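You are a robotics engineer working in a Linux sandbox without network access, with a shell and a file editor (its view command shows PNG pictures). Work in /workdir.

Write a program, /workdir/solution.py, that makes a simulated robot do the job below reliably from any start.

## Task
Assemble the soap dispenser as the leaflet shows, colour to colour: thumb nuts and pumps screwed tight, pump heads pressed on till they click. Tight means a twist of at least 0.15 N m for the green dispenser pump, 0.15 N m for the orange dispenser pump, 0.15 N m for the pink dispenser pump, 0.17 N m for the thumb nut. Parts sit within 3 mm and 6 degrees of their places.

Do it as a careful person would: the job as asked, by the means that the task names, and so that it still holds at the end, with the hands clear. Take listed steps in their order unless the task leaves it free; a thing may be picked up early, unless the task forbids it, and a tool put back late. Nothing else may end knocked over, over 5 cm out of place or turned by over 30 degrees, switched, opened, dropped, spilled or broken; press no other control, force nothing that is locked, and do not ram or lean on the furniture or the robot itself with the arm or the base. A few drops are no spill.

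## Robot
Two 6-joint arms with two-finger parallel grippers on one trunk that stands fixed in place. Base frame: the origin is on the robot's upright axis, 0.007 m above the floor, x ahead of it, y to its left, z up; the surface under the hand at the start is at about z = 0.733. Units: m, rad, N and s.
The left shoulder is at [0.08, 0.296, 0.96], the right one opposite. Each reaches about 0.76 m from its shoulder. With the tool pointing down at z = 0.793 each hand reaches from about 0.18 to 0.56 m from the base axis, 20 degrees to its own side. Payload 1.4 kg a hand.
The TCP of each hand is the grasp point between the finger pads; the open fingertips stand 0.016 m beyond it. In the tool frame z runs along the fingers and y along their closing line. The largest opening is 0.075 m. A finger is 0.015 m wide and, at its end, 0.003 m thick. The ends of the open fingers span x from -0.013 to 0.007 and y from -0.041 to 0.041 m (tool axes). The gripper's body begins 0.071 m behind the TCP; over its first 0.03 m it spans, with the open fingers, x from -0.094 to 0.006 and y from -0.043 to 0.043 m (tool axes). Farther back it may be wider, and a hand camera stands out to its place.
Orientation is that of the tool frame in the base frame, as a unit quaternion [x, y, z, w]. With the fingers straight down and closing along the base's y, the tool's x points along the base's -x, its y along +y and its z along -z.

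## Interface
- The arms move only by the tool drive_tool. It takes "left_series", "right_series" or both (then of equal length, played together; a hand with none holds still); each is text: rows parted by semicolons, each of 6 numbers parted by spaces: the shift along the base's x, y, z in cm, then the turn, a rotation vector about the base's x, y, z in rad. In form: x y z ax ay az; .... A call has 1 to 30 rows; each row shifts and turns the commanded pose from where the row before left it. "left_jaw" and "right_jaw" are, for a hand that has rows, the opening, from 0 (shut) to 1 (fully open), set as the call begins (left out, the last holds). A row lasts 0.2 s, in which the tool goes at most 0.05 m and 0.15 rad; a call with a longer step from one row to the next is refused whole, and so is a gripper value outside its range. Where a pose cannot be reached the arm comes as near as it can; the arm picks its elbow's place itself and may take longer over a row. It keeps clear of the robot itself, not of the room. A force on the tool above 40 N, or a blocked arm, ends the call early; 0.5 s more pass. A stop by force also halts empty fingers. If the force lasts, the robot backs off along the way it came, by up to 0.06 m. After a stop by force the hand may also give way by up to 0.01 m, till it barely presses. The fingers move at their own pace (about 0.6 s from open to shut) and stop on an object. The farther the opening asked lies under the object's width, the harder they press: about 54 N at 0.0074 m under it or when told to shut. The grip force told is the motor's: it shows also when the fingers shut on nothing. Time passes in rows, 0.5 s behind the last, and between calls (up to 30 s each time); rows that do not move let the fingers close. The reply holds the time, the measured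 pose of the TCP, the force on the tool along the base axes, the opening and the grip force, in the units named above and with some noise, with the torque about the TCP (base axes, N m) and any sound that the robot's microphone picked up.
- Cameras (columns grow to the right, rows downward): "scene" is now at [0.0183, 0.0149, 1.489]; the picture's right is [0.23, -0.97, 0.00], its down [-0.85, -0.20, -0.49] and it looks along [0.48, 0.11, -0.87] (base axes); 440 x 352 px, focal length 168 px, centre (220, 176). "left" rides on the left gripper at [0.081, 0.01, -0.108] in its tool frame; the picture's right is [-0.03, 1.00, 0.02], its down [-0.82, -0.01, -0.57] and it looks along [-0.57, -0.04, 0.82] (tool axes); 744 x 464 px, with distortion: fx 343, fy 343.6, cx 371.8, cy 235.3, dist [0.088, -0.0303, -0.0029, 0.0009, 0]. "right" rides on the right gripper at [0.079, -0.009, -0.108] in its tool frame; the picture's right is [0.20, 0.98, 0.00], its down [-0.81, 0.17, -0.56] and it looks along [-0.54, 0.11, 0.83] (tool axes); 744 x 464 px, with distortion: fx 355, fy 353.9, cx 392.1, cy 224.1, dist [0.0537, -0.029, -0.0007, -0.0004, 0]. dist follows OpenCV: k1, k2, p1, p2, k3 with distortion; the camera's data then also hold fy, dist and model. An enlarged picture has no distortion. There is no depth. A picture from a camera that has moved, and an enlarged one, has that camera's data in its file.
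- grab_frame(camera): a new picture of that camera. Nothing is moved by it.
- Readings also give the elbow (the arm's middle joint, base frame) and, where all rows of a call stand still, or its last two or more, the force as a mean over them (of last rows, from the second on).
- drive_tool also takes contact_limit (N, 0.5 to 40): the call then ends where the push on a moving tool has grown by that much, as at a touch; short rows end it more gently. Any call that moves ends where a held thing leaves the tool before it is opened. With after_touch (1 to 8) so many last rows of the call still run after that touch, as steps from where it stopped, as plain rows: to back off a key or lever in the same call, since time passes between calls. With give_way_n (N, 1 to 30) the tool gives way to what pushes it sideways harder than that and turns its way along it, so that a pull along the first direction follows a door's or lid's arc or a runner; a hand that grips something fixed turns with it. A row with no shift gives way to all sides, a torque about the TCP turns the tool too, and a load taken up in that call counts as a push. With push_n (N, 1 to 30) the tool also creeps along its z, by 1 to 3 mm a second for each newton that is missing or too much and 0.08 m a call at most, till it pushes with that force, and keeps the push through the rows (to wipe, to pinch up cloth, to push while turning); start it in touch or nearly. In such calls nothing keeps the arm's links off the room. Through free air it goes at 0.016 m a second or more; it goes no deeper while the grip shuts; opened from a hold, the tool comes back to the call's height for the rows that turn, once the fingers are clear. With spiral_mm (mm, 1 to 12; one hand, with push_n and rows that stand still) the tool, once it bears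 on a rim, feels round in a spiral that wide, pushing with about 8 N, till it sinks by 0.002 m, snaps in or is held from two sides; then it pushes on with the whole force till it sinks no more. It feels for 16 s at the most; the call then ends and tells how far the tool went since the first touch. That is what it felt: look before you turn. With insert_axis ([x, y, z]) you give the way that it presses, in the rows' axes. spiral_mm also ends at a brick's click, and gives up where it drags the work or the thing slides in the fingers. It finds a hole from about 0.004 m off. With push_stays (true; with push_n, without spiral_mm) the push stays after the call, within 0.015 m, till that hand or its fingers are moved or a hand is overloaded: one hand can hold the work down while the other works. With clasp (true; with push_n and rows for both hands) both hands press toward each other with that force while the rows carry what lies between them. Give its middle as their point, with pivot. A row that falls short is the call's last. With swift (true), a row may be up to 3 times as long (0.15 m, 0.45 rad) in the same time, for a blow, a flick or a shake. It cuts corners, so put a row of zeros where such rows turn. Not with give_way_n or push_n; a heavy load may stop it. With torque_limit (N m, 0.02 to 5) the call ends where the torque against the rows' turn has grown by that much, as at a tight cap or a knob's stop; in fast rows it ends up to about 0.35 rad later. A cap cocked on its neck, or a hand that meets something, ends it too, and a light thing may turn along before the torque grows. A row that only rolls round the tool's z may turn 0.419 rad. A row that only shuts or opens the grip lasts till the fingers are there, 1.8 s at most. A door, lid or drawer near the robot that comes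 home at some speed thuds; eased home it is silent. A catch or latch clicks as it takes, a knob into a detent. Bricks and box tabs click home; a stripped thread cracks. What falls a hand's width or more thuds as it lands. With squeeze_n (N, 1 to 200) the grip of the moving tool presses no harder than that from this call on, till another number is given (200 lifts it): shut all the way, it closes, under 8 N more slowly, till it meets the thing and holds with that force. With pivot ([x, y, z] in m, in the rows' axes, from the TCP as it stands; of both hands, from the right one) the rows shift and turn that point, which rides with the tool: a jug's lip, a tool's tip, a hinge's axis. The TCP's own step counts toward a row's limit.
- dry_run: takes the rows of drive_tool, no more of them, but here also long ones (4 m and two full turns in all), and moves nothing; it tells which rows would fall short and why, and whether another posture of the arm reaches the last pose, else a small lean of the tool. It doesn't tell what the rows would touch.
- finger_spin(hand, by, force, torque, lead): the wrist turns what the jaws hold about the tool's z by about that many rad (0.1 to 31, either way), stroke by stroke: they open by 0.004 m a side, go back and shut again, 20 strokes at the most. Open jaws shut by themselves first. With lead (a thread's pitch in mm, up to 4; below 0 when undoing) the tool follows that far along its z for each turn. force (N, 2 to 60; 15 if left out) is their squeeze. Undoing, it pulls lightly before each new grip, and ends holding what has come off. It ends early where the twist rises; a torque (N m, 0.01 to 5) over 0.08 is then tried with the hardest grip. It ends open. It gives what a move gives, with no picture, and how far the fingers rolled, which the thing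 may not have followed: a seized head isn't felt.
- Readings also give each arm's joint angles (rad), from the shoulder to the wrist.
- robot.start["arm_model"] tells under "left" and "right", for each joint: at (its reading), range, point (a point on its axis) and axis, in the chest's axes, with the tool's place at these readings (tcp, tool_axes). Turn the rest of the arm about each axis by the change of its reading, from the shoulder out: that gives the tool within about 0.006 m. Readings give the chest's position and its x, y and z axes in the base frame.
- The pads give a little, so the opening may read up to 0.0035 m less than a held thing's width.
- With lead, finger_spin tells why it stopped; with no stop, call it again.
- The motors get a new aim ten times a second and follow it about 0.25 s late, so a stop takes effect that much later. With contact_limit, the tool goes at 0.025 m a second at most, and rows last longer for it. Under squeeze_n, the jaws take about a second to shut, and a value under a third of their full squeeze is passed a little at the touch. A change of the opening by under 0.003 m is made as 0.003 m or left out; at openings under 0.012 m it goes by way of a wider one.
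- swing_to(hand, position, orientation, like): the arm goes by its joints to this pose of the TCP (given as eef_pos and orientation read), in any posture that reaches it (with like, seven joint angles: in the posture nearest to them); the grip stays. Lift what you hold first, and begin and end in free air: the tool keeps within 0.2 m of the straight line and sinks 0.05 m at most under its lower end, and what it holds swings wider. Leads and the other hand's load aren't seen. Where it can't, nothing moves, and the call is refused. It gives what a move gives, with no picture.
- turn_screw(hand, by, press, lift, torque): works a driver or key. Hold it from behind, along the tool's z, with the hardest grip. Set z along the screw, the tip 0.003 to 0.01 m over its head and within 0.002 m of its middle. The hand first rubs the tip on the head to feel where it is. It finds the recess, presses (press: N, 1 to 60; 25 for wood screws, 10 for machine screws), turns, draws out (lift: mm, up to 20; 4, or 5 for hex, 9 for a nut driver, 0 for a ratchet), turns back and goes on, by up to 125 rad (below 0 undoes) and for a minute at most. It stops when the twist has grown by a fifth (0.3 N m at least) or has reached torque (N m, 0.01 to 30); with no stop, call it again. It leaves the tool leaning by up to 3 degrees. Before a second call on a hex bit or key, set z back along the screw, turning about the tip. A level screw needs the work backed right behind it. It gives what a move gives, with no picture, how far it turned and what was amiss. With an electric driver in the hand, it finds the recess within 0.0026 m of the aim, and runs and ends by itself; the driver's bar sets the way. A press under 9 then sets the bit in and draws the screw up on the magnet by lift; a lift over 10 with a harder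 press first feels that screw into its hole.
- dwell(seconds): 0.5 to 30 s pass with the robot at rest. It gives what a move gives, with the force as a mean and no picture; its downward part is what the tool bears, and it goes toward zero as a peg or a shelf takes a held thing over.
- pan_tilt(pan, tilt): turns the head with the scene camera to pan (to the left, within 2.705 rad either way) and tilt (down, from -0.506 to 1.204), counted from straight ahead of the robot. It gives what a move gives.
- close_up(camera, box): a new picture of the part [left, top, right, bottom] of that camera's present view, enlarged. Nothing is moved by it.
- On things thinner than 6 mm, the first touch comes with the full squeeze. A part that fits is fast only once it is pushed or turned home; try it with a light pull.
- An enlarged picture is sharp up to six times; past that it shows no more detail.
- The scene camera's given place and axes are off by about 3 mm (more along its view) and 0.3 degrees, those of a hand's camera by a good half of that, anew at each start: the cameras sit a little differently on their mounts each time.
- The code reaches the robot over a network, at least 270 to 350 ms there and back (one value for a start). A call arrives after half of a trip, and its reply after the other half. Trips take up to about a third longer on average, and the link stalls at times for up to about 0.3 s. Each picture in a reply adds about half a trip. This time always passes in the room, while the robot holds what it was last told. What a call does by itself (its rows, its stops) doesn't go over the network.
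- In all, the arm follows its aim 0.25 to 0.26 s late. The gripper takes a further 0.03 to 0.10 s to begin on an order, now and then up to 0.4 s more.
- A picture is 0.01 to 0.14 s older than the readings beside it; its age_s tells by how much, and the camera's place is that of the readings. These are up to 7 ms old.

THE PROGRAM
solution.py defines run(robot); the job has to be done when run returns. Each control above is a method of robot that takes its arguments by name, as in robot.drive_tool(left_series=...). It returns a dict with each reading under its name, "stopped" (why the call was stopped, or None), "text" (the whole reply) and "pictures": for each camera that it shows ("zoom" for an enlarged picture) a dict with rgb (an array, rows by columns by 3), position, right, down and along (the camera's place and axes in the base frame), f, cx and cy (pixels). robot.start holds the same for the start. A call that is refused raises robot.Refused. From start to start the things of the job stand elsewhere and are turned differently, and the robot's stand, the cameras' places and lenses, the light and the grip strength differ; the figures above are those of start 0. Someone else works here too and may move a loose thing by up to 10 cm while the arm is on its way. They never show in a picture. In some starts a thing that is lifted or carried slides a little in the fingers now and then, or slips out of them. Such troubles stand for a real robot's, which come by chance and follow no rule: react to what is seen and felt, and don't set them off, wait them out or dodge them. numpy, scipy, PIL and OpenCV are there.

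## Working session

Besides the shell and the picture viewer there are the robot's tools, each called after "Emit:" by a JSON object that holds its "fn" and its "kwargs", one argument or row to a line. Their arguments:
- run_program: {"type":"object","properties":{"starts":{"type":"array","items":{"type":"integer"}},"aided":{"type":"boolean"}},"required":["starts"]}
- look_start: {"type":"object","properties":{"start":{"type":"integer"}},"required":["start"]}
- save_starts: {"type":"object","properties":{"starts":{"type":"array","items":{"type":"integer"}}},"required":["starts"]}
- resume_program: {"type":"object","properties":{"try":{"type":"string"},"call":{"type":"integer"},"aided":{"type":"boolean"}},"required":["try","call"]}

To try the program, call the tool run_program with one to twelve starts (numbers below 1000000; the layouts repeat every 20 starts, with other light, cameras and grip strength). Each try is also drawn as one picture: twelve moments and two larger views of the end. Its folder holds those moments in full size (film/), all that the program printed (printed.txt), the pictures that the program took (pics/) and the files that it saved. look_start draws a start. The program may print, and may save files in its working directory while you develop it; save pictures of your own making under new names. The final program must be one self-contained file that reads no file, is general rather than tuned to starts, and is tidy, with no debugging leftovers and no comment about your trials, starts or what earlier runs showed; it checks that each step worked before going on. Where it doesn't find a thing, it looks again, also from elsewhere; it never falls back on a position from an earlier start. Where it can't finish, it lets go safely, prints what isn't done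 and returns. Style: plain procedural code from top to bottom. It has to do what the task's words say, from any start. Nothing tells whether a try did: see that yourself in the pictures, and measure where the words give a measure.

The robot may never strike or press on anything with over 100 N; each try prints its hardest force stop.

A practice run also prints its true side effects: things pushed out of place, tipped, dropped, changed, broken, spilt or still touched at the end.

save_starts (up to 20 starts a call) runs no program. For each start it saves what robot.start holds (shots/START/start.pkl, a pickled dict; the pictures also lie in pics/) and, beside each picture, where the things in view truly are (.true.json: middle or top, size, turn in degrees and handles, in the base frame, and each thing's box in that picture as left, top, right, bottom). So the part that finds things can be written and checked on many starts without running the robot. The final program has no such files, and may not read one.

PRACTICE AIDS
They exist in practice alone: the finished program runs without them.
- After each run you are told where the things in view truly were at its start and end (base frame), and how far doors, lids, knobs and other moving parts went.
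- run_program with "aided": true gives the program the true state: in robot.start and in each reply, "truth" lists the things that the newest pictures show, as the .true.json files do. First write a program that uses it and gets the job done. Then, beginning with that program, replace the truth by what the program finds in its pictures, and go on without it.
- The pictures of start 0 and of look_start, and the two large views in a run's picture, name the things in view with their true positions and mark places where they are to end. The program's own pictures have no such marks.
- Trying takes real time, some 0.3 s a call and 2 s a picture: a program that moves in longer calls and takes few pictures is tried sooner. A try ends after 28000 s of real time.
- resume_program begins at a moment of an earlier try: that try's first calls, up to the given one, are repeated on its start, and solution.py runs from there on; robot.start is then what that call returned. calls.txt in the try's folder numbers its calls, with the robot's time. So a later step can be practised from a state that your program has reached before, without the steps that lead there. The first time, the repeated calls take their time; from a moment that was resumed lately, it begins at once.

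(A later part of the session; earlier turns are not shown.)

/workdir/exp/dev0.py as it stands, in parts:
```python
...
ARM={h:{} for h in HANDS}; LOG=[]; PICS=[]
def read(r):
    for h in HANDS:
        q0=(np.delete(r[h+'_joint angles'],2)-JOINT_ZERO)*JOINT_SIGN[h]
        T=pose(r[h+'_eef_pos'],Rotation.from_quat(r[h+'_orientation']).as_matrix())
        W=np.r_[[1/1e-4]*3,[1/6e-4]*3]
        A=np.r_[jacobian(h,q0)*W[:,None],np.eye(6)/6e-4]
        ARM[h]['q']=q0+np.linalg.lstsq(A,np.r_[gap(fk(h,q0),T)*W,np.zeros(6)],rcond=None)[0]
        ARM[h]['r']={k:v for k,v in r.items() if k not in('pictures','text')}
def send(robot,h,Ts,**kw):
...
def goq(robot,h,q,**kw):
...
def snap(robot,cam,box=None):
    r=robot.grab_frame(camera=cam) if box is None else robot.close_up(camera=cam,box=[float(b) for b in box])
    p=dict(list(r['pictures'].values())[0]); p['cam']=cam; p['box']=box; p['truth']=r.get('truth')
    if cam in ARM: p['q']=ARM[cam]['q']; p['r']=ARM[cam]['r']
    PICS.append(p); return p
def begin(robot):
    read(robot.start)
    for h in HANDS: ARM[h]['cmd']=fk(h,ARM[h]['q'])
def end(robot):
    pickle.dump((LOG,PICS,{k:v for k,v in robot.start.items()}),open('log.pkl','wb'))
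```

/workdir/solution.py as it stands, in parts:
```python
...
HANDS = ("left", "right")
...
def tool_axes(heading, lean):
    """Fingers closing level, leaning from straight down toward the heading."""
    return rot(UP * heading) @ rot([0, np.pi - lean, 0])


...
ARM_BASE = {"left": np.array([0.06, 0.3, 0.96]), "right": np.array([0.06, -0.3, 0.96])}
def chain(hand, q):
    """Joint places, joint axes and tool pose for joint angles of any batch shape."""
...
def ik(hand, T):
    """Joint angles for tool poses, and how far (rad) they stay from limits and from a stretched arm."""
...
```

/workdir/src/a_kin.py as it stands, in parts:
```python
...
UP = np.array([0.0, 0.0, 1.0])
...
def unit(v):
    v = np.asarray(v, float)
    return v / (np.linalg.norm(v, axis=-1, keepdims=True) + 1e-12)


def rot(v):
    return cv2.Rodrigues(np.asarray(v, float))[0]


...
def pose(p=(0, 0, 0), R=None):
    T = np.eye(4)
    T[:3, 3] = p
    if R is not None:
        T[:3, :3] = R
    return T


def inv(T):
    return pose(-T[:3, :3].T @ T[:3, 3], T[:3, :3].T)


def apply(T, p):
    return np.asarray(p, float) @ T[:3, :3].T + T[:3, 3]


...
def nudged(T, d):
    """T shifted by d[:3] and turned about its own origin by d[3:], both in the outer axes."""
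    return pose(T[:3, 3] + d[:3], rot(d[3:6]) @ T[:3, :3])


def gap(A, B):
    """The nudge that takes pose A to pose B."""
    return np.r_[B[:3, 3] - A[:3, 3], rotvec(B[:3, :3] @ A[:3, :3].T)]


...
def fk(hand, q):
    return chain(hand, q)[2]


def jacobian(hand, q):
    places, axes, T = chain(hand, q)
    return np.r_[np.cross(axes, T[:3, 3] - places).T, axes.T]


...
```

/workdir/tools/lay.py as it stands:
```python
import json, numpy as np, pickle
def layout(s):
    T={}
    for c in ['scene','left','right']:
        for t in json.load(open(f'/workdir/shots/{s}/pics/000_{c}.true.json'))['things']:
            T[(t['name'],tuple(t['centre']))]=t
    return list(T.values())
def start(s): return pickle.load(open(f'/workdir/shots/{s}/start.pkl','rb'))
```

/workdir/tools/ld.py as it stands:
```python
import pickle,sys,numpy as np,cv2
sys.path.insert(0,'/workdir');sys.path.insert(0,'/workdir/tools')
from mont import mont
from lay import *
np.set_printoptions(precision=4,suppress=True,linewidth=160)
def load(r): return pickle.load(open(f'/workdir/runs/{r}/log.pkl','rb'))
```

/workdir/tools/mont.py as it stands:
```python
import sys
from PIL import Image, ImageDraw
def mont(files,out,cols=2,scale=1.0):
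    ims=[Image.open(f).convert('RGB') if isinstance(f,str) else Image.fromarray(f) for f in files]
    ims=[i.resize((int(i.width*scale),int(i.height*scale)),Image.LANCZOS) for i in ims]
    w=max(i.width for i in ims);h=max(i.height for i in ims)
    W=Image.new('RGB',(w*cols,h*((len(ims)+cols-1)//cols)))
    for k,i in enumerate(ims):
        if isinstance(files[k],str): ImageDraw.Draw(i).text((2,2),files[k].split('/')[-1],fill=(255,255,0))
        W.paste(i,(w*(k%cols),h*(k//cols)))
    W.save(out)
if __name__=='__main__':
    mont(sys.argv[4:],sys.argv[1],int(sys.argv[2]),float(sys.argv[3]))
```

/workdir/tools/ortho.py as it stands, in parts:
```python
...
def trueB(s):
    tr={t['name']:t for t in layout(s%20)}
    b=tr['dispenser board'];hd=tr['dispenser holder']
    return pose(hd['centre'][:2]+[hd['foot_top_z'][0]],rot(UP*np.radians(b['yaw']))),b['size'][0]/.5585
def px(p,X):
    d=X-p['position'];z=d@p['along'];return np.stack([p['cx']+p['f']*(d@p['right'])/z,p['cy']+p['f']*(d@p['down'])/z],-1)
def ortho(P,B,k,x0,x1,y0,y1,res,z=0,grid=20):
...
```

View /workdir/pics/a.png

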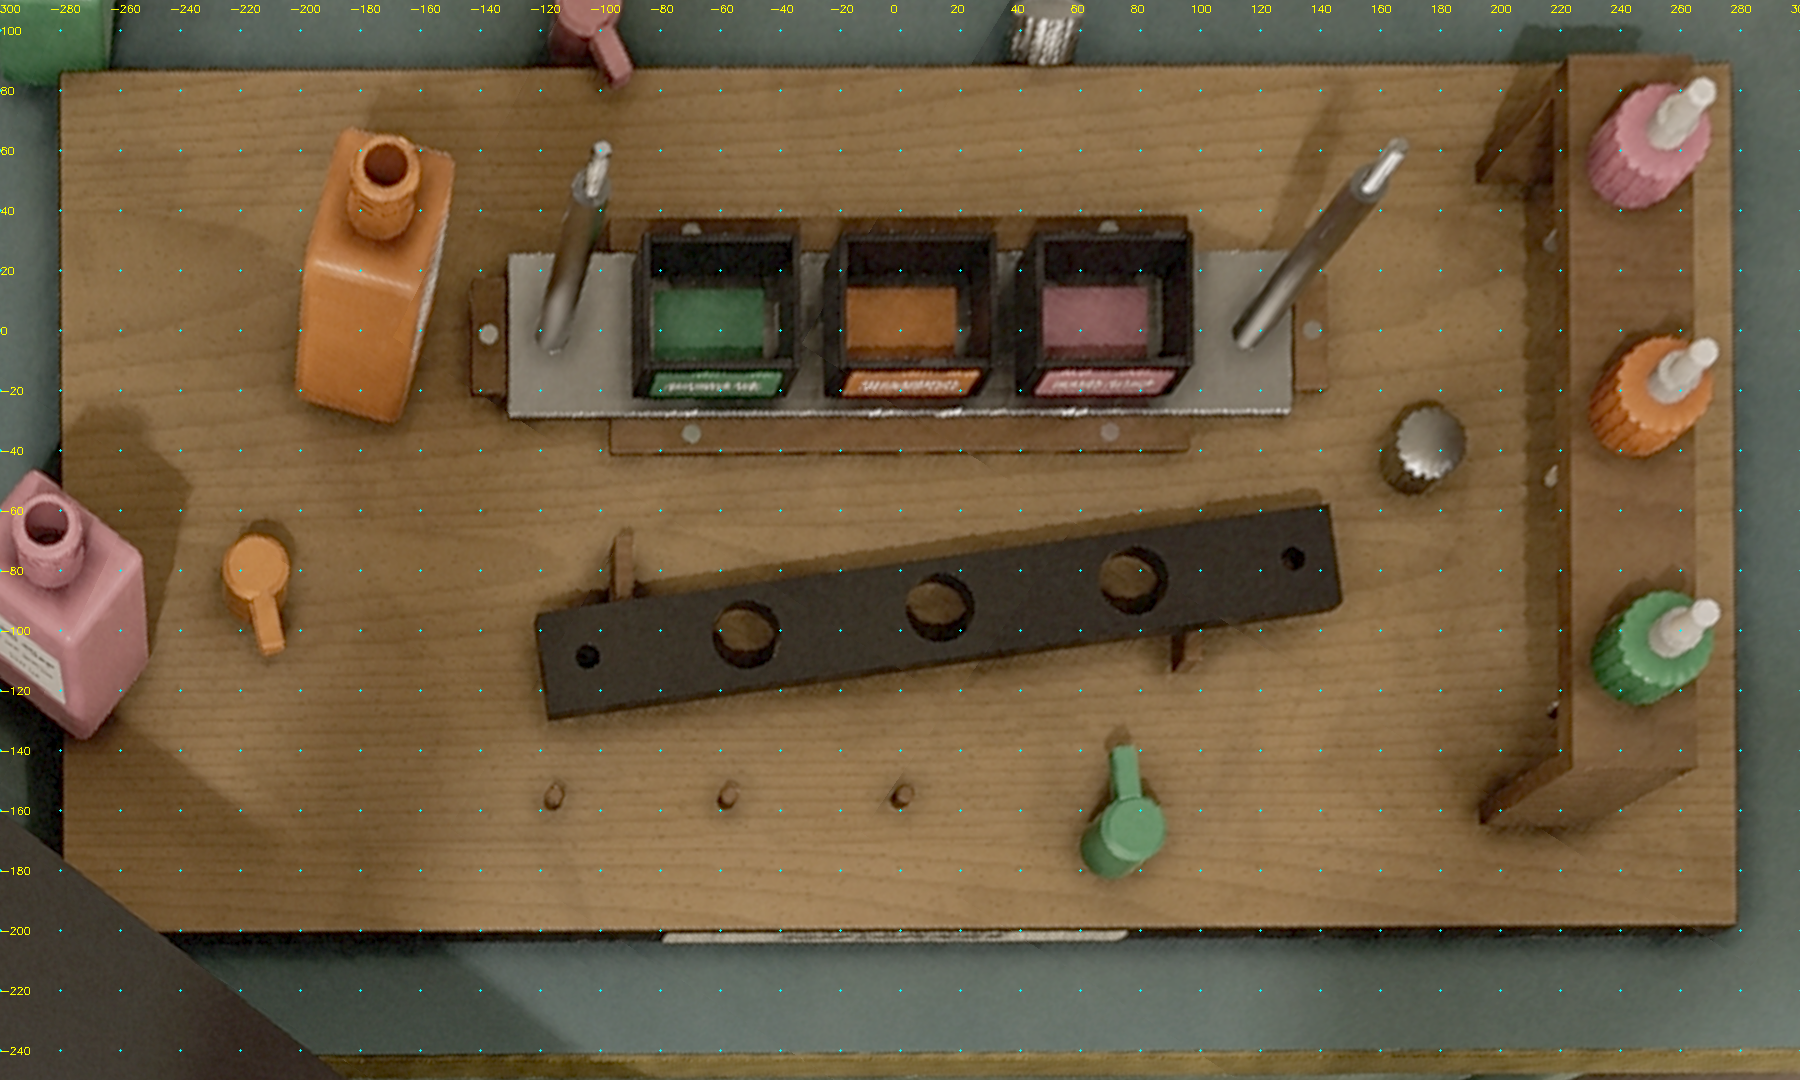

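View /workdir/pics/b.png

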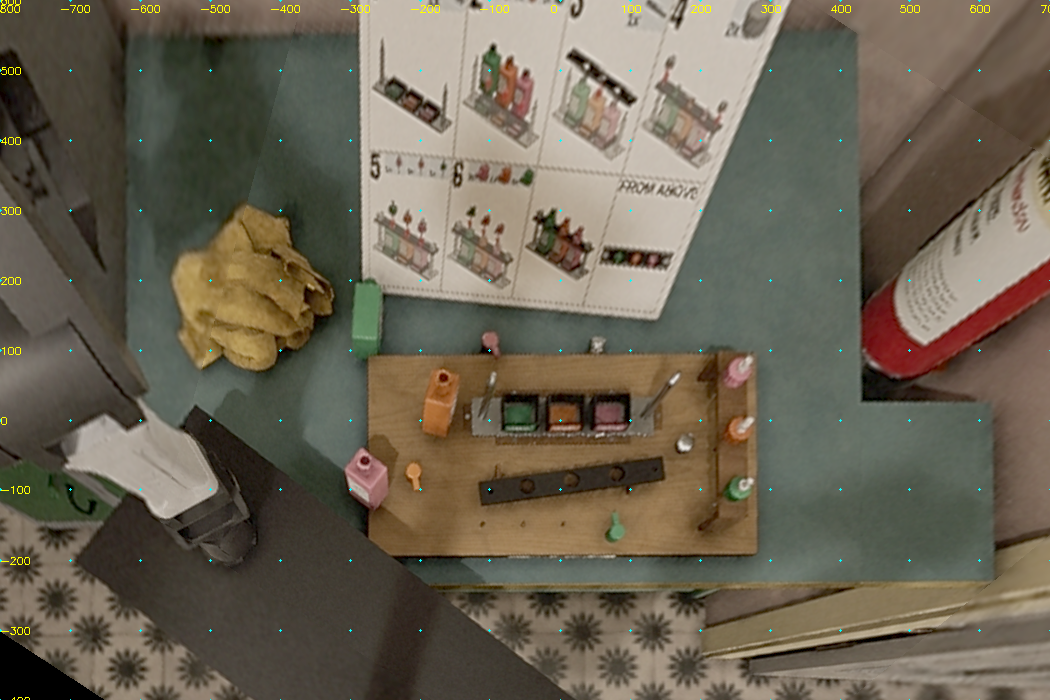

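```bash
cd /workdir
cat > src/b_model.py <<'E'


# ---------------------------------------------------------------- shapes

ANY, WOOD, BROWN, DESK, BLACK, STEEL, CHROME, WHITE, GREEN, ORANGE, PINK = range(11)
COLOURS = {"green": GREEN, "orange": ORANGE, "pink": PINK}
PAINT = np.array([[80, 70, 50], [112, 72, 32], [75, 42, 18], [50, 70, 55], [22, 19, 16], [105, 92, 72],
                  [95, 82, 65], [175, 158, 135], [38, 95, 45], [160, 66, 20], [160, 80, 80]], float)
BOX, ROD, HOLE = range(3)


def box(paint, x, y, z, rounding=0.0):
    ends = np.array([x, y, z], float)
    return [BOX, paint, *ends.mean(1), *np.abs(ends[:, 1] - ends[:, 0]) / 2, rounding]


def rod(paint, x, y, z, radius, rounding=0.0, kind=ROD):
    return [kind, paint, x, y, (z[0] + z[1]) / 2, radius, radius, (z[1] - z[0]) / 2, rounding]


def span(middle, half):
    return middle - half, middle + half


G = dict(bx=279.25, by0=-198, by1=90, bt=12, px=130, py=27, pt=4, pitch=64, ox=26.5, oy=22.5, wall=3, ph=22, fx=18.5, fy=14.5,
         lx=21, lz0=7, lz1=19, post=115, pr=6, pz=82, sr=3, sz=98, cx=96.5, cy0=28, cy1=40, ch=3, ex0=131, ex1=143, ey=19.5,
         rx=69, ry=34, rx2=137, rr=3, kx0=192.5, kx1=231, ky0=-162, ky1=56, kz=52, kt=5, kl=5, ax=92, aw=2.5, ay0=-114, ay1=-70, az=12,
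         gx=-58, gp=58, gy=-155, gr=2.8, gz=9,
         Bx=22, By=18, Bz=78, Br=2, Bn=10, Bh=96, Bi=7, Lx=18, Lz0=20, Lz1=58, Bs=9, Bq=85,
         Rx=130, Ry=16.5, Rz=7.5, Rh=11.2, Rs=4,
         Nr=11.5, Nz=15.4, Ni=3, Nb=0.3, Pr=14.5, Pz=15, Pt=2.4, Pl=42, P1=5.8, Pz1=22, P2=3.8, Pz2=34, Pb=.3,
         Hr=10.5, Hz=20, Hb=.8, Hw=3.8, Hl=27, H0=12, H1=19, Hi=4, Hc=.8)


def outline(kind, paint=ANY):
    """Solids of a part in mm at the kit's nominal size; z runs up from its seat, its front faces -y."""
    from types import SimpleNamespace
    g = SimpleNamespace(**G)
    if kind == "bottle":
        return [box(paint, span(0, g.Bx), span(0, g.By), (0, g.Bz), g.Br), rod(paint, 0, 0, (g.Bz, g.Bq), g.Bs),
                rod(paint, 0, 0, (g.Bq, g.Bh), g.Bn),
                box(WHITE, span(0, g.Lx), (-g.By - 0.3, -g.By), (g.Lz0, g.Lz1)), rod(paint, 0, 0, (5, g.Bh), g.Bi, kind=HOLE)]
    if kind == "bar":
        return ([box(BLACK, span(0, g.Rx), span(0, g.Ry), (0, g.Rz))]
                + [rod(BLACK, x, 0, (0, g.Rz), g.Rh, kind=HOLE) for x in (-g.pitch, 0, g.pitch)]
                + [rod(BLACK, x, 0, (0, g.Rz), g.Rs, kind=HOLE) for x in (-g.post, g.post)])
    if kind == "nut":
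        return [rod(CHROME, 0, 0, (0, g.Nz), g.Nr, g.Nb), rod(CHROME, 0, 0, (0, 12), g.Ni, kind=HOLE)]
    if kind == "pump":
        return [rod(paint, 0, 0, (0, g.Pz), g.Pr, g.Pb), rod(WHITE, 0, 0, (-g.Pl, 0), g.Pt),
                rod(WHITE, 0, 0, (g.Pz, g.Pz1), g.P1), rod(WHITE, 0, 0, (g.Pz1, g.Pz2), g.P2)]
    if kind == "head":
        return [rod(paint, 0, 0, (0, g.Hz), g.Hr, g.Hb), box(paint, span(0, g.Hw), (-g.Hl, -6), (g.H0, g.H1), g.Hc),
                rod(paint, 0, 0, (0, 12), g.Hi, kind=HOLE)]
    rows = [box(WOOD, span(0, g.bx), (g.by0, g.by1), (-g.bt, 0)), box(STEEL, span(0, g.px), span(0, g.py), (0, g.pt)),
            box(DESK, (-560, 400), (-220, 140), (-30, -g.bt)),
            box(BROWN, (g.kx0, g.kx1), (g.ky0, g.ky1), (g.kz - g.kt, g.kz)),
            box(BROWN, (g.kx0, g.kx1), (g.ky0, g.ky0 + g.kl), (0, g.kz - g.kt)),
            box(BROWN, (g.kx0, g.kx1), (g.ky1 - g.kl, g.ky1), (0, g.kz - g.kt))]
    for s in (-1, 1):
        rows += [rod(CHROME, s * g.post, 0, (g.pt, g.pz), g.pr), rod(CHROME, s * g.post, 0, (g.pz, g.sz), g.sr),
                 box(BROWN, span(0, g.cx), (s * g.cy0, s * g.cy1), (0, g.ch)),
                 box(BROWN, (s * g.ex0, s * g.ex1), span(0, g.ey), (0, g.ch)),
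                 box(BROWN, span(s * g.ax, g.aw), (g.ay0, g.ay1), (0, g.az))]
        rows += [rod(STEEL, s * x, y, (g.ch, g.ch + 0.3), g.rr) for x, y in ((g.rx, g.ry), (g.rx, -g.ry), (g.rx2, 0))]
    for i, colour in zip((-1, 0, 1), paint):
        x = i * g.pitch
        rows += [box(colour, span(x, g.fx), span(0, g.fy), (g.pt, g.pt + 0.2)),
                 box(colour, span(x, g.lx), (-g.oy - 0.3, -g.oy), (g.lz0, g.lz1)),
                 rod(BROWN, g.gx + i * g.gp, g.gy, (0, g.gz), g.gr)]
        for s in (-1, 1):
            rows += [box(BLACK, span(x, g.ox), (s * g.oy, s * (g.oy - g.wall)), (g.pt, g.ph)),
                     box(BLACK, (x + s * g.ox, x + s * (g.ox - g.wall)), span(0, g.oy), (g.pt, g.ph))]
    return rows


def shape_of(kind, paint, size):
    rows = np.array(outline(kind, paint), float)
    rows[:, 2:] *= size / 1000
    return rows
E
cat > src/c_vis.py <<'E'


# ---------------------------------------------------------------- seeing

OPPONENT = np.array([[0.58, 0.58, 0.58], [1.4, -1.4, 0], [0.6, 0.6, -1.2]])


def project(view, X):
    d = (X - view["T"][:3, 3]) @ view["T"][:3, :3]
    return d[..., :2] / np.maximum(d[..., 2:], 1e-3) * view["f"] + view["c"], d[..., 2]


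def rays(view, uv):
    """Directions through pixels, scaled so that their multiples are depths."""
    d = (np.asarray(uv, float) - view["c"]) / view["f"]
    return np.concatenate([d, np.ones(d.shape[:-1] + (1,))], -1) @ view["T"][:3, :3].T


def crossings(shape, origin, d):
    """Where each ray enters and leaves each solid, and the axis of the face that it enters by."""
    d = np.where(np.abs(d) < 1e-7, 1e-7, d).astype(np.float32)
    o, half = (origin - shape[:, 2:5]).astype(np.float32), shape[:, 5:8].astype(np.float32)
    middle = [-o[:, k] / d[:, k, None] for k in range(3)]
    reach = [half[:, k] / np.abs(d[:, k, None]) for k in range(3)]
    curved = shape[:, 0] != BOX
    flat = (d[:, :2] ** 2).sum(1)[:, None]
    aside = d[:, :1] * o[curved, 1] - d[:, 1:2] * o[curved, 0]
    inside = half[curved, 0] ** 2 - aside ** 2 / flat
    for k in (0, 1):
        middle[k][:, curved] = -(d[:, :2] @ o[curved, :2].T) / flat
        reach[k][:, curved] = np.where(inside > 0, np.sqrt(np.abs(inside) / flat), -1)
    near = [m - r for m, r in zip(middle, reach)]
    enter = np.maximum(np.maximum(near[0], near[1]), near[2])
    leave = np.minimum(np.minimum(middle[0] + reach[0], middle[1] + reach[1]), middle[2] + reach[2])
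    return enter, leave, np.where(enter == near[2], 2, enter == near[1])


def cast(bodies, view, uv):
    """Depth, body index, paint and face of what each pixel should show."""
    directions, n = rays(view, uv), len(uv)
    depth, owner = np.full(n, 9.0), np.full(n, -1)
    paint, face = np.zeros(n, int), np.zeros(n, int)
    for i, body in enumerate(bodies):
        shape = body["shape"]
        origin, d = apply(inv(body["T"]), view["T"][:3, 3]), directions @ body["T"][:3, :3]
        radius = np.linalg.norm(np.abs(shape[:, 2:5]) + shape[:, 5:8], axis=1).max()
        near = np.flatnonzero(origin @ origin - (d @ origin) ** 2 / (d * d).sum(1) < radius ** 2)
        if not len(near):
            continue
        enter, leave, side = crossings(shape, origin, d[near])
        for h in np.flatnonzero(shape[:, 0] == HOLE):
            bored = (enter > enter[:, h, None] - 1e-5) & (enter < leave[:, h, None]) & (shape[:, 0] != HOLE)
            enter, side = np.where(bored, leave[:, h, None] + 1e-5, enter), np.where(bored, 3, side)
        enter = np.where((enter < leave) & (enter > 0.01) & (shape[:, 0] != HOLE), enter, 9)
        first, rows = enter.argmin(1), np.arange(len(near))
        won = enter[rows, first] < depth[near]
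        at = near[won]
        depth[at], owner[at] = enter[rows, first][won], i
        paint[at], face[at] = shape[first[won], 1], side[rows, first][won]
    return depth, owner, paint, face


def contour(shape, eye, step):
    """Points along a shape's edges seen from the eye: sharp place, rounded place and tangent."""
    sharp, tangent, first, second, rounding = [], [], [], [], []

    def add(points, along, a, b, r):
        sharp.append(points)
        for pile, value in ((tangent, along), (first, a), (second, b), (rounding, r)):
            pile.append(np.broadcast_to(value, points.shape))

    def ticks(half):
        n = int(np.clip(2 * half / step, 1, 20 + 300 * half))
        return ((np.arange(n) + 0.5) / n * 2 - 1)[:, None] * half

    E = np.eye(3)
    for kind, paint, *numbers in shape:
        middle, half, r = np.array(numbers[:3]), np.array(numbers[3:6]), numbers[6]
        if paint == DESK:
            continue
        thin = half < 0.0003
        toward = np.sign(eye - middle)
        if kind == BOX:
            for k in np.flatnonzero(~thin):
                a, b = (k + 1) % 3, (k + 2) % 3
                line = middle + ticks(half[k] - r) * E[k]
                for sa, sb in ((1, 1), (1, -1), (-1, 1)):
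                    if not (sa < 0 and thin[a] or sb < 0 and thin[b]):
                        na, nb = E[a] * sa * toward[a], E[b] * sb * toward[b]
                        add(line + (na + nb) * half, E[k], na, nb, r)
            continue
        angle = np.linspace(0, 2 * np.pi, int(np.clip(2 * np.pi * half[0] / step, 10, 90)), endpoint=False)
        out = np.stack([np.cos(angle), np.sin(angle), 0 * angle], 1)
        for s in (toward[2],) if thin[2] else (1, -1):
            add(middle + (out + s * UP) * half, out[:, [1, 0, 2]] * [-1, 1, 0], out, s * UP, r)
        away = np.hypot(*(eye - middle)[:2])
        if kind == ROD and away > half[0] and not thin[2]:
            for s in (1, -1):
                a = np.arctan2(eye[1] - middle[1], eye[0] - middle[0]) + s * np.arccos(half[0] / away)
                out = np.array([np.cos(a), np.sin(a), 0])
                add(middle + out * half + ticks(half[2] - r) * UP, UP, out, out, 0.0)
    sharp, tangent, first, second, rounding = map(np.concatenate, (sharp, tangent, first, second, rounding))
    fa, fb = (((eye - sharp) * n).sum(1, keepdims=True) for n in (first, second))
    out = unit(np.where(fa * fb < 0, first * np.abs(fb) + second * np.abs(fa), first + second))
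    return sharp, sharp + rounding * (out - first - second), tangent


def in_sight(view, uv, margin=3):
    h, w = view["rgb"].shape[:2]
    ok = (uv[:, 0] > margin) & (uv[:, 0] < w - 1 - margin) & (uv[:, 1] > margin) & (uv[:, 1] < h - 1 - margin)
    at = np.clip(uv, 0, [w - 1, h - 1]).astype(int)
    return ok & (view["hidden"][at[:, 1], at[:, 0]] == 0)


def expected_edges(view, bodies, wanted, spacing=5):
    """Visible edge points of the wanted bodies, with the paints to either side of them."""
    piles = []
    for i in wanted:
        T = bodies[i]["T"]
        eye = apply(inv(T), view["T"][:3, 3])
        sharp, local, tangent = contour(bodies[i]["shape"], eye, spacing * np.linalg.norm(eye) / view["f"])
        piles.append((apply(T, sharp), tangent @ T[:3, :3].T, local, np.full(len(local), i)))
    sharp, tangent, local, owner = (np.concatenate(p) for p in zip(*piles))
    uv, depth = project(view, sharp)
    keep = in_sight(view, uv) & (depth > 0.03)
    sharp, tangent, local, owner, uv, depth = (a[keep] for a in (sharp, tangent, local, owner, uv, depth))
    normal = unit(project(view, sharp + 1e-4 * tangent)[0] - uv)[:, ::-1] * [-1, 1]
    sides = np.r_[uv - 1.2 * normal, uv + 1.2 * normal, uv]
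    seen, who, paint, face = (a.reshape(3, -1) for a in cast(bodies, view, sides))
    differs = (paint[0] != paint[1]) | (face[0] != face[1]) | (np.abs(seen[0] - seen[1]) > 0.008)
    keep = differs & (seen[2] > depth - 0.0008)
    return {"local": local[keep], "owner": owner[keep], "normal": normal[keep], "paints": paint[:2, keep].T}


def placed(edges, bodies):
    T = np.array([b["T"] for b in bodies])[edges["owner"]]
    return np.einsum("nij,nj->ni", T[:, :3, :3], edges["local"]) + T[:, :3, 3]


def profiles(view, edges, uv, reach):
    """How much the picture looks like each expected edge, at whole pixels along its normal."""
    n = edges["normal"]
    line = (uv[:, None] + np.arange(-reach - 1, reach + 2)[:, None] * n[:, None]).astype(np.float32)
    along = (n[:, None, ::-1] * [-1.5, 1.5]).astype(np.float32)
    strip = sum(cv2.remap(view["soft"], line + s * along, None, cv2.INTER_LINEAR, borderMode=cv2.BORDER_REPLICATE)
                for s in (-1, 0, 1)) / 3
    step = strip[:, 2:] - strip[:, :-2]
    seen = step / (cv2.blur(strip, (7, 1))[:, 1:-1] + 10) @ OPPONENT.T
    a, b = edges["paints"].T
    wanted = unit(np.log((PAINT[b] + 10) / (PAINT[a] + 10)) @ OPPONENT.T)
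    strength = np.linalg.norm(seen, axis=2)
    agree = np.clip((seen * wanted[:, None]).sum(2) / (strength + 1e-6) + 0.15, 0, 1) ** 2
    unsure = (a == b) | np.isin(a, (ANY, CHROME)) | np.isin(b, (ANY, CHROME))
    score = np.where(unsure[:, None], 0.6, agree) * strength ** 2 / (strength ** 2 + 0.2 ** 2)
    return score.astype(np.float32), np.linalg.norm(step, axis=2)


def candidates(score, slope, count=3):
    """Sub-pixel offsets and scores of the best few steps in each profile."""
    a, b, c = slope[:, :-2], slope[:, 1:-1], slope[:, 2:]
    worth = np.where((b >= a) & (b > c), score[:, 1:-1] * np.sqrt(b / (b.max(1, keepdims=True) + 1e-6)), 0)
    offset = np.arange(b.shape[1]) - (b.shape[1] - 1) / 2 + np.clip((a - c) / np.minimum(2 * (a - 2 * b + c), -1e-6), -1, 1)
    best = np.argsort(-worth, axis=1)[:, :count]
    return np.take_along_axis(offset, best, 1), np.take_along_axis(worth, best, 1)


def spread(shift, turn):
    """Square root of the covariance of a nudge, from its deviations in m and in degrees."""
    return np.diag(np.r_[np.broadcast_to(shift, 3), np.radians(np.broadcast_to(turn, 3))])


def edge_rates(view, edges, X, pivot):
    """Pixels that each edge moves along its normal for a nudge of its body about the pivot."""
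    uv, depth = project(view, X)
    n = edges["normal"]
    g = np.c_[n * view["f"], -(n * (uv - view["c"])).sum(1)] / depth[:, None] @ view["T"][:3, :3].T
    return np.c_[g, np.cross(X - pivot, g)]


def search(score, rates, start, width):
    """The most likely step, in deviations, by repeated sampling of the edge profiles."""
    rng = np.random.default_rng(0)
    pick = rng.permutation(len(score))[:450]
    score, rates = score[pick], rates[pick].astype(np.float32)
    reach = (score.shape[1] - 1) // 2
    rows = np.arange(len(score)) * score.shape[1]
    mean, cover = np.zeros(len(start)), np.eye(len(start)) * width ** 2
    for _ in range(9):
        blur = np.clip(0.22 * np.sqrt(np.median(((rates @ cover) * rates).sum(1))), 0.8, 6)
        table = cv2.GaussianBlur(cv2.dilate(score, np.ones((1, 2 * int(blur) + 1))), (0, 1), blur)
        table[:, [0, -1]] = table.mean()
        steps = rng.multivariate_normal(mean, cover, 700).astype(np.float32)
        at = np.clip(steps @ rates.T + reach + 0.5, 0, 2 * reach).astype(int)
        merit = table.ravel()[rows + at].mean(1) - 0.002 * ((steps + start) ** 2).sum(1)
        best = steps[np.argsort(-merit)[:25]]
        mean, cover = best[:10].mean(0), 0.9 * np.cov(best.T) + 0.1 * cover
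    return mean


def align(views, bodies, wanted, moving, pivot, root, coarse=1.0):
    """Nudge the moving things (bodies or a view) until the wanted bodies' edges lie on the pictured ones.

    Returns the mean edge score, the share of edges found and the remaining covariance of the nudge."""
    begun = [m["T"] for m in moving]
    sign = -1 if "rgb" in moving[0] else 1
    state = np.zeros(root.shape[1])
    result = {"score": 0.0, "found": 0.0, "count": 0, "cover": root @ root.T, "far": 0.0}
    for width in [w * coarse for w in (1.3, 0.4) if coarse] + [0, 0]:
        sets = []
        for view in views:
            edges = expected_edges(view, bodies, wanted, 9 if width and len(wanted) > 1 else 4)
            if len(edges["owner"]) >= 6:
                X = placed(edges, bodies)
                sets.append((view, edges, project(view, X)[0], sign * edge_rates(view, edges, X, pivot) @ root))
        if not sets:
            return result
        rates = np.concatenate([s[3] for s in sets])
        reach = int(np.clip(2.5 * width * np.median(np.linalg.norm(rates, axis=1)), 6, 70))
        score, slope = (np.concatenate(p) for p in zip(*(profiles(*s[:3], reach) for s in sets)))
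        if width:
            step = search(score, rates, state, width)
        else:
            offsets, worth = candidates(score, slope)
            step, rows = np.zeros(len(state)), np.arange(len(score))
            for scale in (3, 2.2, 1.6, 1.2, 1, 1):
                likely = worth / (1 + ((offsets - (rates @ step)[:, None]) / scale) ** 2) ** 2
                best = likely.argmax(1)
                weight = likely[rows, best] / (0.5 + len(rows) / 150)
                H = rates.T @ (rates * weight[:, None]) + np.eye(len(state))
                step = np.linalg.solve(H, rates.T @ (weight * offsets[rows, best]) - state)
            result = {"score": likely.max(1).mean(), "found": (likely.max(1) > 0.08).mean(), "count": len(rows),
                      "cover": root @ np.linalg.inv(H) @ root.T, "far": np.linalg.norm(state + step)}
        state = state + step
        move = nudged(pose(pivot), root @ state) @ pose(-pivot)
        for m, T in zip(moving, begun):
            m["T"] = move @ T
    return result


def view_of(picture):
    axes = np.stack([picture["right"], picture["down"], picture["along"]], 1)
    rgb = np.asarray(picture["rgb"])
    return {"rgb": rgb, "soft": cv2.GaussianBlur(rgb.astype(np.float32), (0, 0), 0.8), "f": picture["f"],
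            "c": np.array([picture["cx"], picture["cy"]]) - 0.5, "hidden": np.zeros(rgb.shape[:2], np.uint8),
            "T": pose(picture["position"], Rotation.from_matrix(axes).as_matrix())}
E
cat > tools/dv.py <<'E'
from ld import *
import glob,time
from ortho import trueB
exec(''.join(open(f).read() for f in sorted(glob.glob('/workdir/src/*.py'))))
def undist(p):
    if 'dist' in p and p.get('dist') is not None and np.any(p['dist']):
        K=np.array([[p['f'],0,p['cx']-.5],[0,p['fy'],p['cy']-.5],[0,0,1]]);K2=K.copy();K2[1,1]=p['f']
        m=cv2.initUndistortRectifyMap(K,np.array(p['dist']),None,K2,p['rgb'].shape[1::-1],cv2.CV_32FC1)
        p=dict(p);p['rgb']=cv2.remap(p['rgb'],*m,cv2.INTER_CUBIC,borderMode=cv2.BORDER_REPLICATE)
    return p
def draw(view,bodies,wanted=None,s=2,crop=None):
    im=cv2.resize((255*(view['rgb']/255.)**.7).astype(np.uint8),None,fx=s,fy=s,interpolation=cv2.INTER_CUBIC)
    e=expected_edges(view,bodies,range(len(bodies)) if wanted is None else wanted,5)
    if len(e['owner']):
        uv=project(view,placed(e,bodies))[0]
        o,w=candidates(*profiles(view,e,uv,6));ok=(w/(1+o**2)**2).max(1)>.08
        for u,k in zip(uv,ok): cv2.circle(im,tuple(np.round(((u+.5)*s-.5)*16).astype(int).tolist()),10,(0,255,255) if k else (255,0,0),-1,cv2.LINE_AA,4)
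    if crop is not None:
        u=project(view,crop[0])[0]*s; im=cv2.getRectSubPix(im,(crop[1],crop[1]),(float(round(u[0]))+.5,float(round(u[1]))+.5))
    return im
def true_bodies(s,B=None):
    B0,k=trueB(s);M=np.eye(4) if B is None else B@inv(B0)
    out=[dict(kind='board',paint=(GREEN,ORANGE,PINK),T=M@B0,name='board')]
    for t in layout(s%20):
        kind=t['name'].split()[-1]
        if kind not in('bottle','bar','nut','pump','head') or t['tilt']>5: continue
        z=t['foot_top_z'][0]+(G['Pl']*k/1000 if kind=='pump' else 0)
        T=pose(t['centre'][:2]+[z],rot(UP*np.radians(t['yaw'])))
        if kind=='head': T=T@pose([0,(G['Hl']-G['Hr'])*k/2000,0])
        out.append(dict(kind=kind,paint=COLOURS.get(t['name'].split()[0],ANY),T=M@T,name=t['name']))
    for b in out: b['shape']=shape_of(b['kind'],b['paint'],k)
    return out,k
E
cd tools; cat > t1.py <<'E'
from dv import *
ims=[]
for s in (0,):
    L,P,S=load(f'006_start{s}');bodies,k=true_bodies(s)
    V=[view_of(p) for p in P[2:10]]
    t=time.time();T0=V[0]['T'];r=align(V,bodies,[0],V,V[0]['T'][:3,3],spread(.004,.4));print(r['score'],r['found'],r['count'],gap(T0,V[0]['T']),time.time()-t)
    mont([draw(V[i],bodies) for i in (2,3,5,6)],'../pics/a.png',2)
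    for p in P[10:]:
        v=view_of(undist(p));T0=v['T'];Tt=fk(p['cam'],p['q'])
        for sg in(-1,1):
            X=apply(Tt,[[.007,sg*.036,.018],[-.013,sg*.036,.018],[0,sg*.043,.018],[-.02,sg*.036,-.07],[-.07,sg*.036,-.07],[-.02,sg*.08,-.06],[-.07,sg*.09,-.05]])
            cv2.fillConvexPoly(v['hidden'],cv2.convexHull(project(v,X)[0].astype(np.int32)),1)
        v['hidden'][390:]=1
        t=time.time();r=align([v],bodies,range(len(bodies)),[v],T0[:3,3],spread(.007,2.5))
        d=gap(Tt,v['T']@inv(T0)@Tt)
        print(p['cam'],'%.2f %.2f %d'%(r['score'],r['found'],r['count']),(d[:3]*1000).round(1),np.degrees(d[3:]).round(2),np.degrees(np.linalg.solve(jacobian(p['cam'],p['q']),d)).round(2),'%.2f'%(time.time()-t))
        ims.append(draw(v,bodies,s=1))
mont(ims[::4],'../pics/b.png',2)
E
python3 t1.py
```

```text
0.2637508663574442 0.6863354037267081 7084 [-0.0032 -0.0013  0.0034 -0.0023 -0.0018  0.0022] 0.5989954471588135
left 0.27 0.59 1911 [-0.3  2.6  2. ] [ 1.12 -1.54  1.02] [-0.37 -1.64  1.79 -1.77  1.67 -1.47] 0.15
left 0.27 0.57 1140 [-0.  -2.2  2.8] [ 0.09 -1.49  0.94] [-0.63 -0.62  0.34 -0.77  1.3  -1.47] 0.12
left 0.26 0.61 2276 [-1.7 -5.1  1.3] [ 0.12 -1.86  0.74] [-1.05 -1.51  1.99 -1.92  1.17 -1.75] 0.15
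left 0.26 0.60 2199 [-2.7 -4.5  2.5] [-1.24 -1.97  0.94] [-1.52 -0.72  0.68 -0.7   1.69 -2.48] 0.16
left 0.27 0.59 2133 [-3.2 -2.9  4. ] [-0.34 -1.75  1.13] [-1.43 -1.76  0.86 -0.48  1.48 -2.23] 0.15
left 0.30 0.65 2155 [-2.8  0.2  3.2] [ 0.45 -1.6   1.02] [-0.84 -2.17  1.29 -0.69  1.35 -1.61] 0.15
left 0.28 0.62 2125 [-2.4 -3.1  3.5] [-0.68 -1.66  1.22] [-0.93 -1.4   1.25 -1.16  1.2  -1.96] 0.15
left 0.27 0.59 1532 [-3.4 -6.5  2. ] [-0.55 -1.96  0.87] [-1.29 -1.07  1.71 -1.63  1.56 -1.94] 0.13
left 0.25 0.59 2127 [-3.1 -3.3  3.6] [-1.08 -1.59  1.16] [-1.59 -0.96  0.61 -0.5   1.98 -2.23] 0.15
left 0.27 0.63 2137 [-3.5 -1.7  3.5] [-0.35 -1.45  1.43] [-1.74 -2.    0.98 -0.54  2.21 -2.36] 0.15
left 0.27 0.60 1464 [-2.5 -3.9  2.9] [ 0.29 -1.39  0.95] [-0.93 -1.4   1.79 -1.53  1.41 -1.56] 0.13
left 0.24 0.56 1365 [-1.2 -0.6  2.3] [ 0.   -1.76  1.24] [-0.73 -1.27  1.29 -1.35  1.58 -1.78] 0.14
right 0.25 0.60 1994 [  7.7 -11.3  -4.3] [-3.91  1.78  2.83] [-0.85  4.53 -6.57  6.14 -1.82 -3.88] 0.15
right 0.29 0.68 1901 [  0.6 -10.3  -6.5] [-4.53  2.1   3.04] [-0.13  3.94 -5.66  5.64 -1.74 -3.75] 0.15
right 0.24 0.59 2061 [  8.6 -14.   -8.4] [-3.99  0.73  2.28] [-1.14  4.08 -5.72  6.54 -1.96 -4.31] 0.15
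right 0.28 0.63 2304 [  6.3 -11.  -11.8] [-4.9   1.33  2.48] [-0.93  3.54 -3.39  4.52 -0.88 -4.55] 0.16
right 0.26 0.61 2307 [ 13.7 -18.5 -11.7] [-6.33 -0.26  2.7 ] [-1.72  2.26 -1.87  3.68 -0.69 -5.33] 0.16
right 0.22 0.55 1731 [ 10.8 -13.5 -15.4] [-5.09 -0.49  2.05] [-1.29  3.13 -2.86  4.97 -1.1  -4.79] 0.14
right 0.28 0.61 2194 [  8.5 -15.2  -4.7] [-4.55  1.13  3.28] [-1.24  2.98 -3.48  4.71 -1.32 -4.74] 0.15
right 0.27 0.62 1703 [  6.7 -13.5  -6.3] [-5.99  1.76  2.77] [-1.    3.31 -3.38  3.84 -2.04 -4.36] 0.13
right 0.23 0.58 2204 [ 11.9 -17.6 -10.1] [-5.84  0.33  2.5 ] [-1.45  3.44 -4.38  5.55 -1.18 -4.76] 0.15
right 0.25 0.59 1709 [  3.8 -13.4  -5.8] [-5.08  2.01  3.24] [-0.83  3.34 -4.47  4.61 -1.44 -4.52] 0.14
right 0.26 0.61 2108 [ 4.8 -3.7 -7.5] [-2.81  1.45  2.64] [ 0.11  4.78 -6.65  6.36 -2.02 -3.53] 0.15
right 0.27 0.60 2207 [  6.1 -13.4  -7.5] [-4.37  1.76  2.61] [-0.99  3.64 -4.46  5.4  -1.39 -4.21] 0.16
```

View /workdir/pics/b.png

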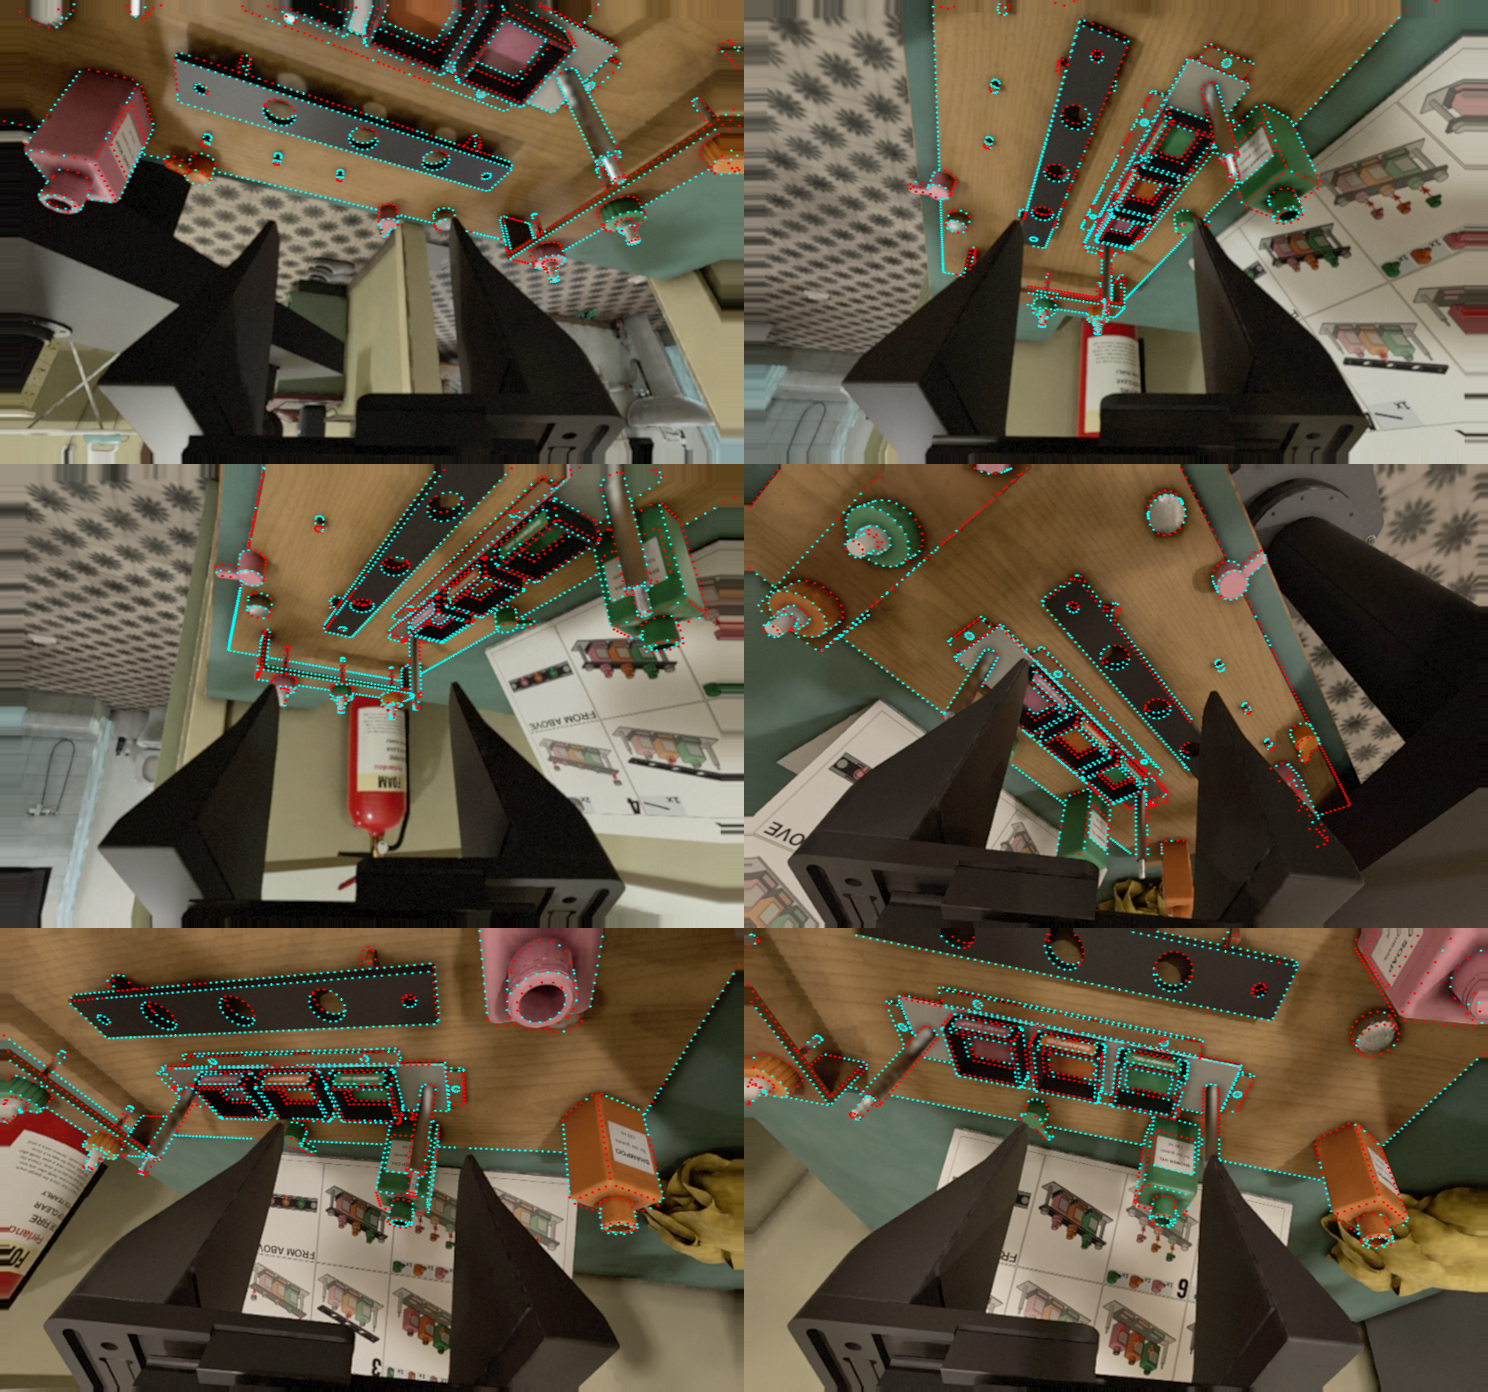

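```bash
cd /workdir
cat > exp/e2.py <<'E'

def true_bodies(L):
    tr={t['name']:t for t in L}
    b=tr['dispenser board'];hd=tr['dispenser holder']
    B0,k=pose(hd['centre'][:2]+[hd['foot_top_z'][0]],rot(UP*np.radians(b['yaw']))),b['size'][0]/.5585
    out=[dict(kind='board',paint=(GREEN,ORANGE,PINK),T=B0,name='board')]
    for t in L:
        kind=t['name'].split()[-1]
        if kind not in('bottle','bar','nut','pump','head'): continue
        z=t['foot_top_z'][0]+(G['Pl']*k/1000 if kind=='pump' else 0)
        T=pose(t['centre'][:2]+[z],rot(UP*np.radians(t['yaw'])))
        if kind=='head': T=T@pose([0,(G['Hl']-G['Hr'])*k/2000,0])
        out.append(dict(kind=kind,paint=COLOURS.get(t['name'].split()[0],ANY),T=T,name=t['name'],c=np.array(t['centre'])))
    for b in out: b['shape']=shape_of(b['kind'],b['paint'],k)
    return out,k
def run(robot):
    begin(robot); t0=time.time()
    bodies,k=true_bodies(robot.start['truth']);B=bodies[0]['T']
    park={'left':np.array([.3,-.3,.4,1.3,0,0]),'right':np.array([-.5,-.3,.4,1.3,0,0])}
    for h in HANDS: goq(robot,h,park[h])
    def zoom(cam,v,X,z):
        u=project(v,X)[0];s=np.array(v['rgb'].shape[1::-1]);w=s/z/2;u=np.clip(u,w,s-w)
        return snap(robot,cam,np.r_[u-w,u+w])
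    sv=view_of(snap(robot,'scene'))
    for x in (-.28,-.1,.08,.24):
        for y in (-.13,.05): zoom('scene',sv,apply(B,[x,y,0]),6)
    rng=np.random.default_rng(2)
    targets=[(b['name'],b['c'],{'bottle':.06,'bar':.1,'pump':.045}.get(b['kind'],.025)) for b in bodies[1:]]
    targets+=[('post',apply(B,[s*.115*k,0,.08*k]),.03) for s in(-1,1)]+[('pocket',apply(B,[s*.08*k,0,.01]),.05) for s in(-1,1)]
    for h in HANDS:
        n=0
        while n<10:
            X=apply(B,[rng.uniform(-.26,.24),rng.uniform(-.2,.02),rng.uniform(.15,.17)])
            d=X-ARM_BASE[h];lean=rng.uniform(-.3,.7)
            T=pose(X+UP*max(0,lean-.5)*.1,tool_axes(np.arctan2(d[1],d[0])+rng.uniform(-1.9,1.9),lean))
            q,room=ik(h,T)
            ray=T[:3,:3]@[-.45,0,.89];C=apply(T,[.08,0,-.11]);hit=apply(inv(B),C+ray*(B[2,3]-C[2])/ray[2])
            if room<.1 or X[0]<.25 or abs(hit[0])>.3 or abs(hit[1]+.05)>.2 or apply(inv(B),chain(h,q)[0][3:])[:,1].max()>.11 or chain(h,q)[0][4,0]<.22: continue
            goq(robot,h,q); send(robot,h,[ARM[h]['cmd']]); n+=1
            p=snap(robot,h,[0,0,744,464]);p['what']='full';v=view_of(p);Tt=fk(h,p['q'])
            for sg in(-1,1):
                X=apply(Tt,[[.007,sg*.036,.018],[-.013,sg*.036,.018],[0,sg*.043,.018],[-.02,sg*.036,-.07],[-.07,sg*.036,-.07],[-.02,sg*.08,-.06],[-.07,sg*.09,-.05]])
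                cv2.fillConvexPoly(v['hidden'],cv2.convexHull(project(v,X)[0].astype(np.int32)),1)
            v['hidden'][390:]=1
            align([v],bodies,range(len(bodies)),[v],v['T'][:3,3],spread(.007,2.5))
            vis=[(np.linalg.norm(c-v['T'][:3,3]),i) for i,(nm,c,r) in enumerate(targets) if in_sight(v,project(v,c[None])[0],30)[0]]
            for d,i in sorted(vis)[:7]:
                nm,c,r=targets[i];z=project(v,c)[1]
                zoom(h,v,c,np.clip(232*z/v['f']/r/1.15,1.5,6))['what']=nm
        goq(robot,h,park[h])
    for roll,jaw in ((0,1),(np.pi/2,1),(-np.pi/2,0),(0,0)):
        T=pose([.42,-.02,1.1],tool_axes(1.3,1.5)@rot(UP*(roll-.72)))
        q=ik('right',T)[0];q[5]=np.clip(q[5],-2,2)
        goq(robot,'right',q,right_jaw=jaw);send(robot,h,[ARM[h]['cmd']]*3)
        T=fk('right',ARM['right']['q'])
        zoom('scene',sv,apply(T,[-.01,0,-.12]),2.6)['what']='grip'
        zoom('scene',sv,apply(T,[-.01,0,-.045]),5)['what']='grip'
        snap(robot,'right',[0,0,744,464])['what']='own'
        snap(robot,'right',[248,155,496,310])['what']='own'
    print('done',time.time()-t0,len(PICS))
    end(robot)
E
cat src/*.py exp/dev0.py exp/e2.py > solution.py
```

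```text
(no output)
```

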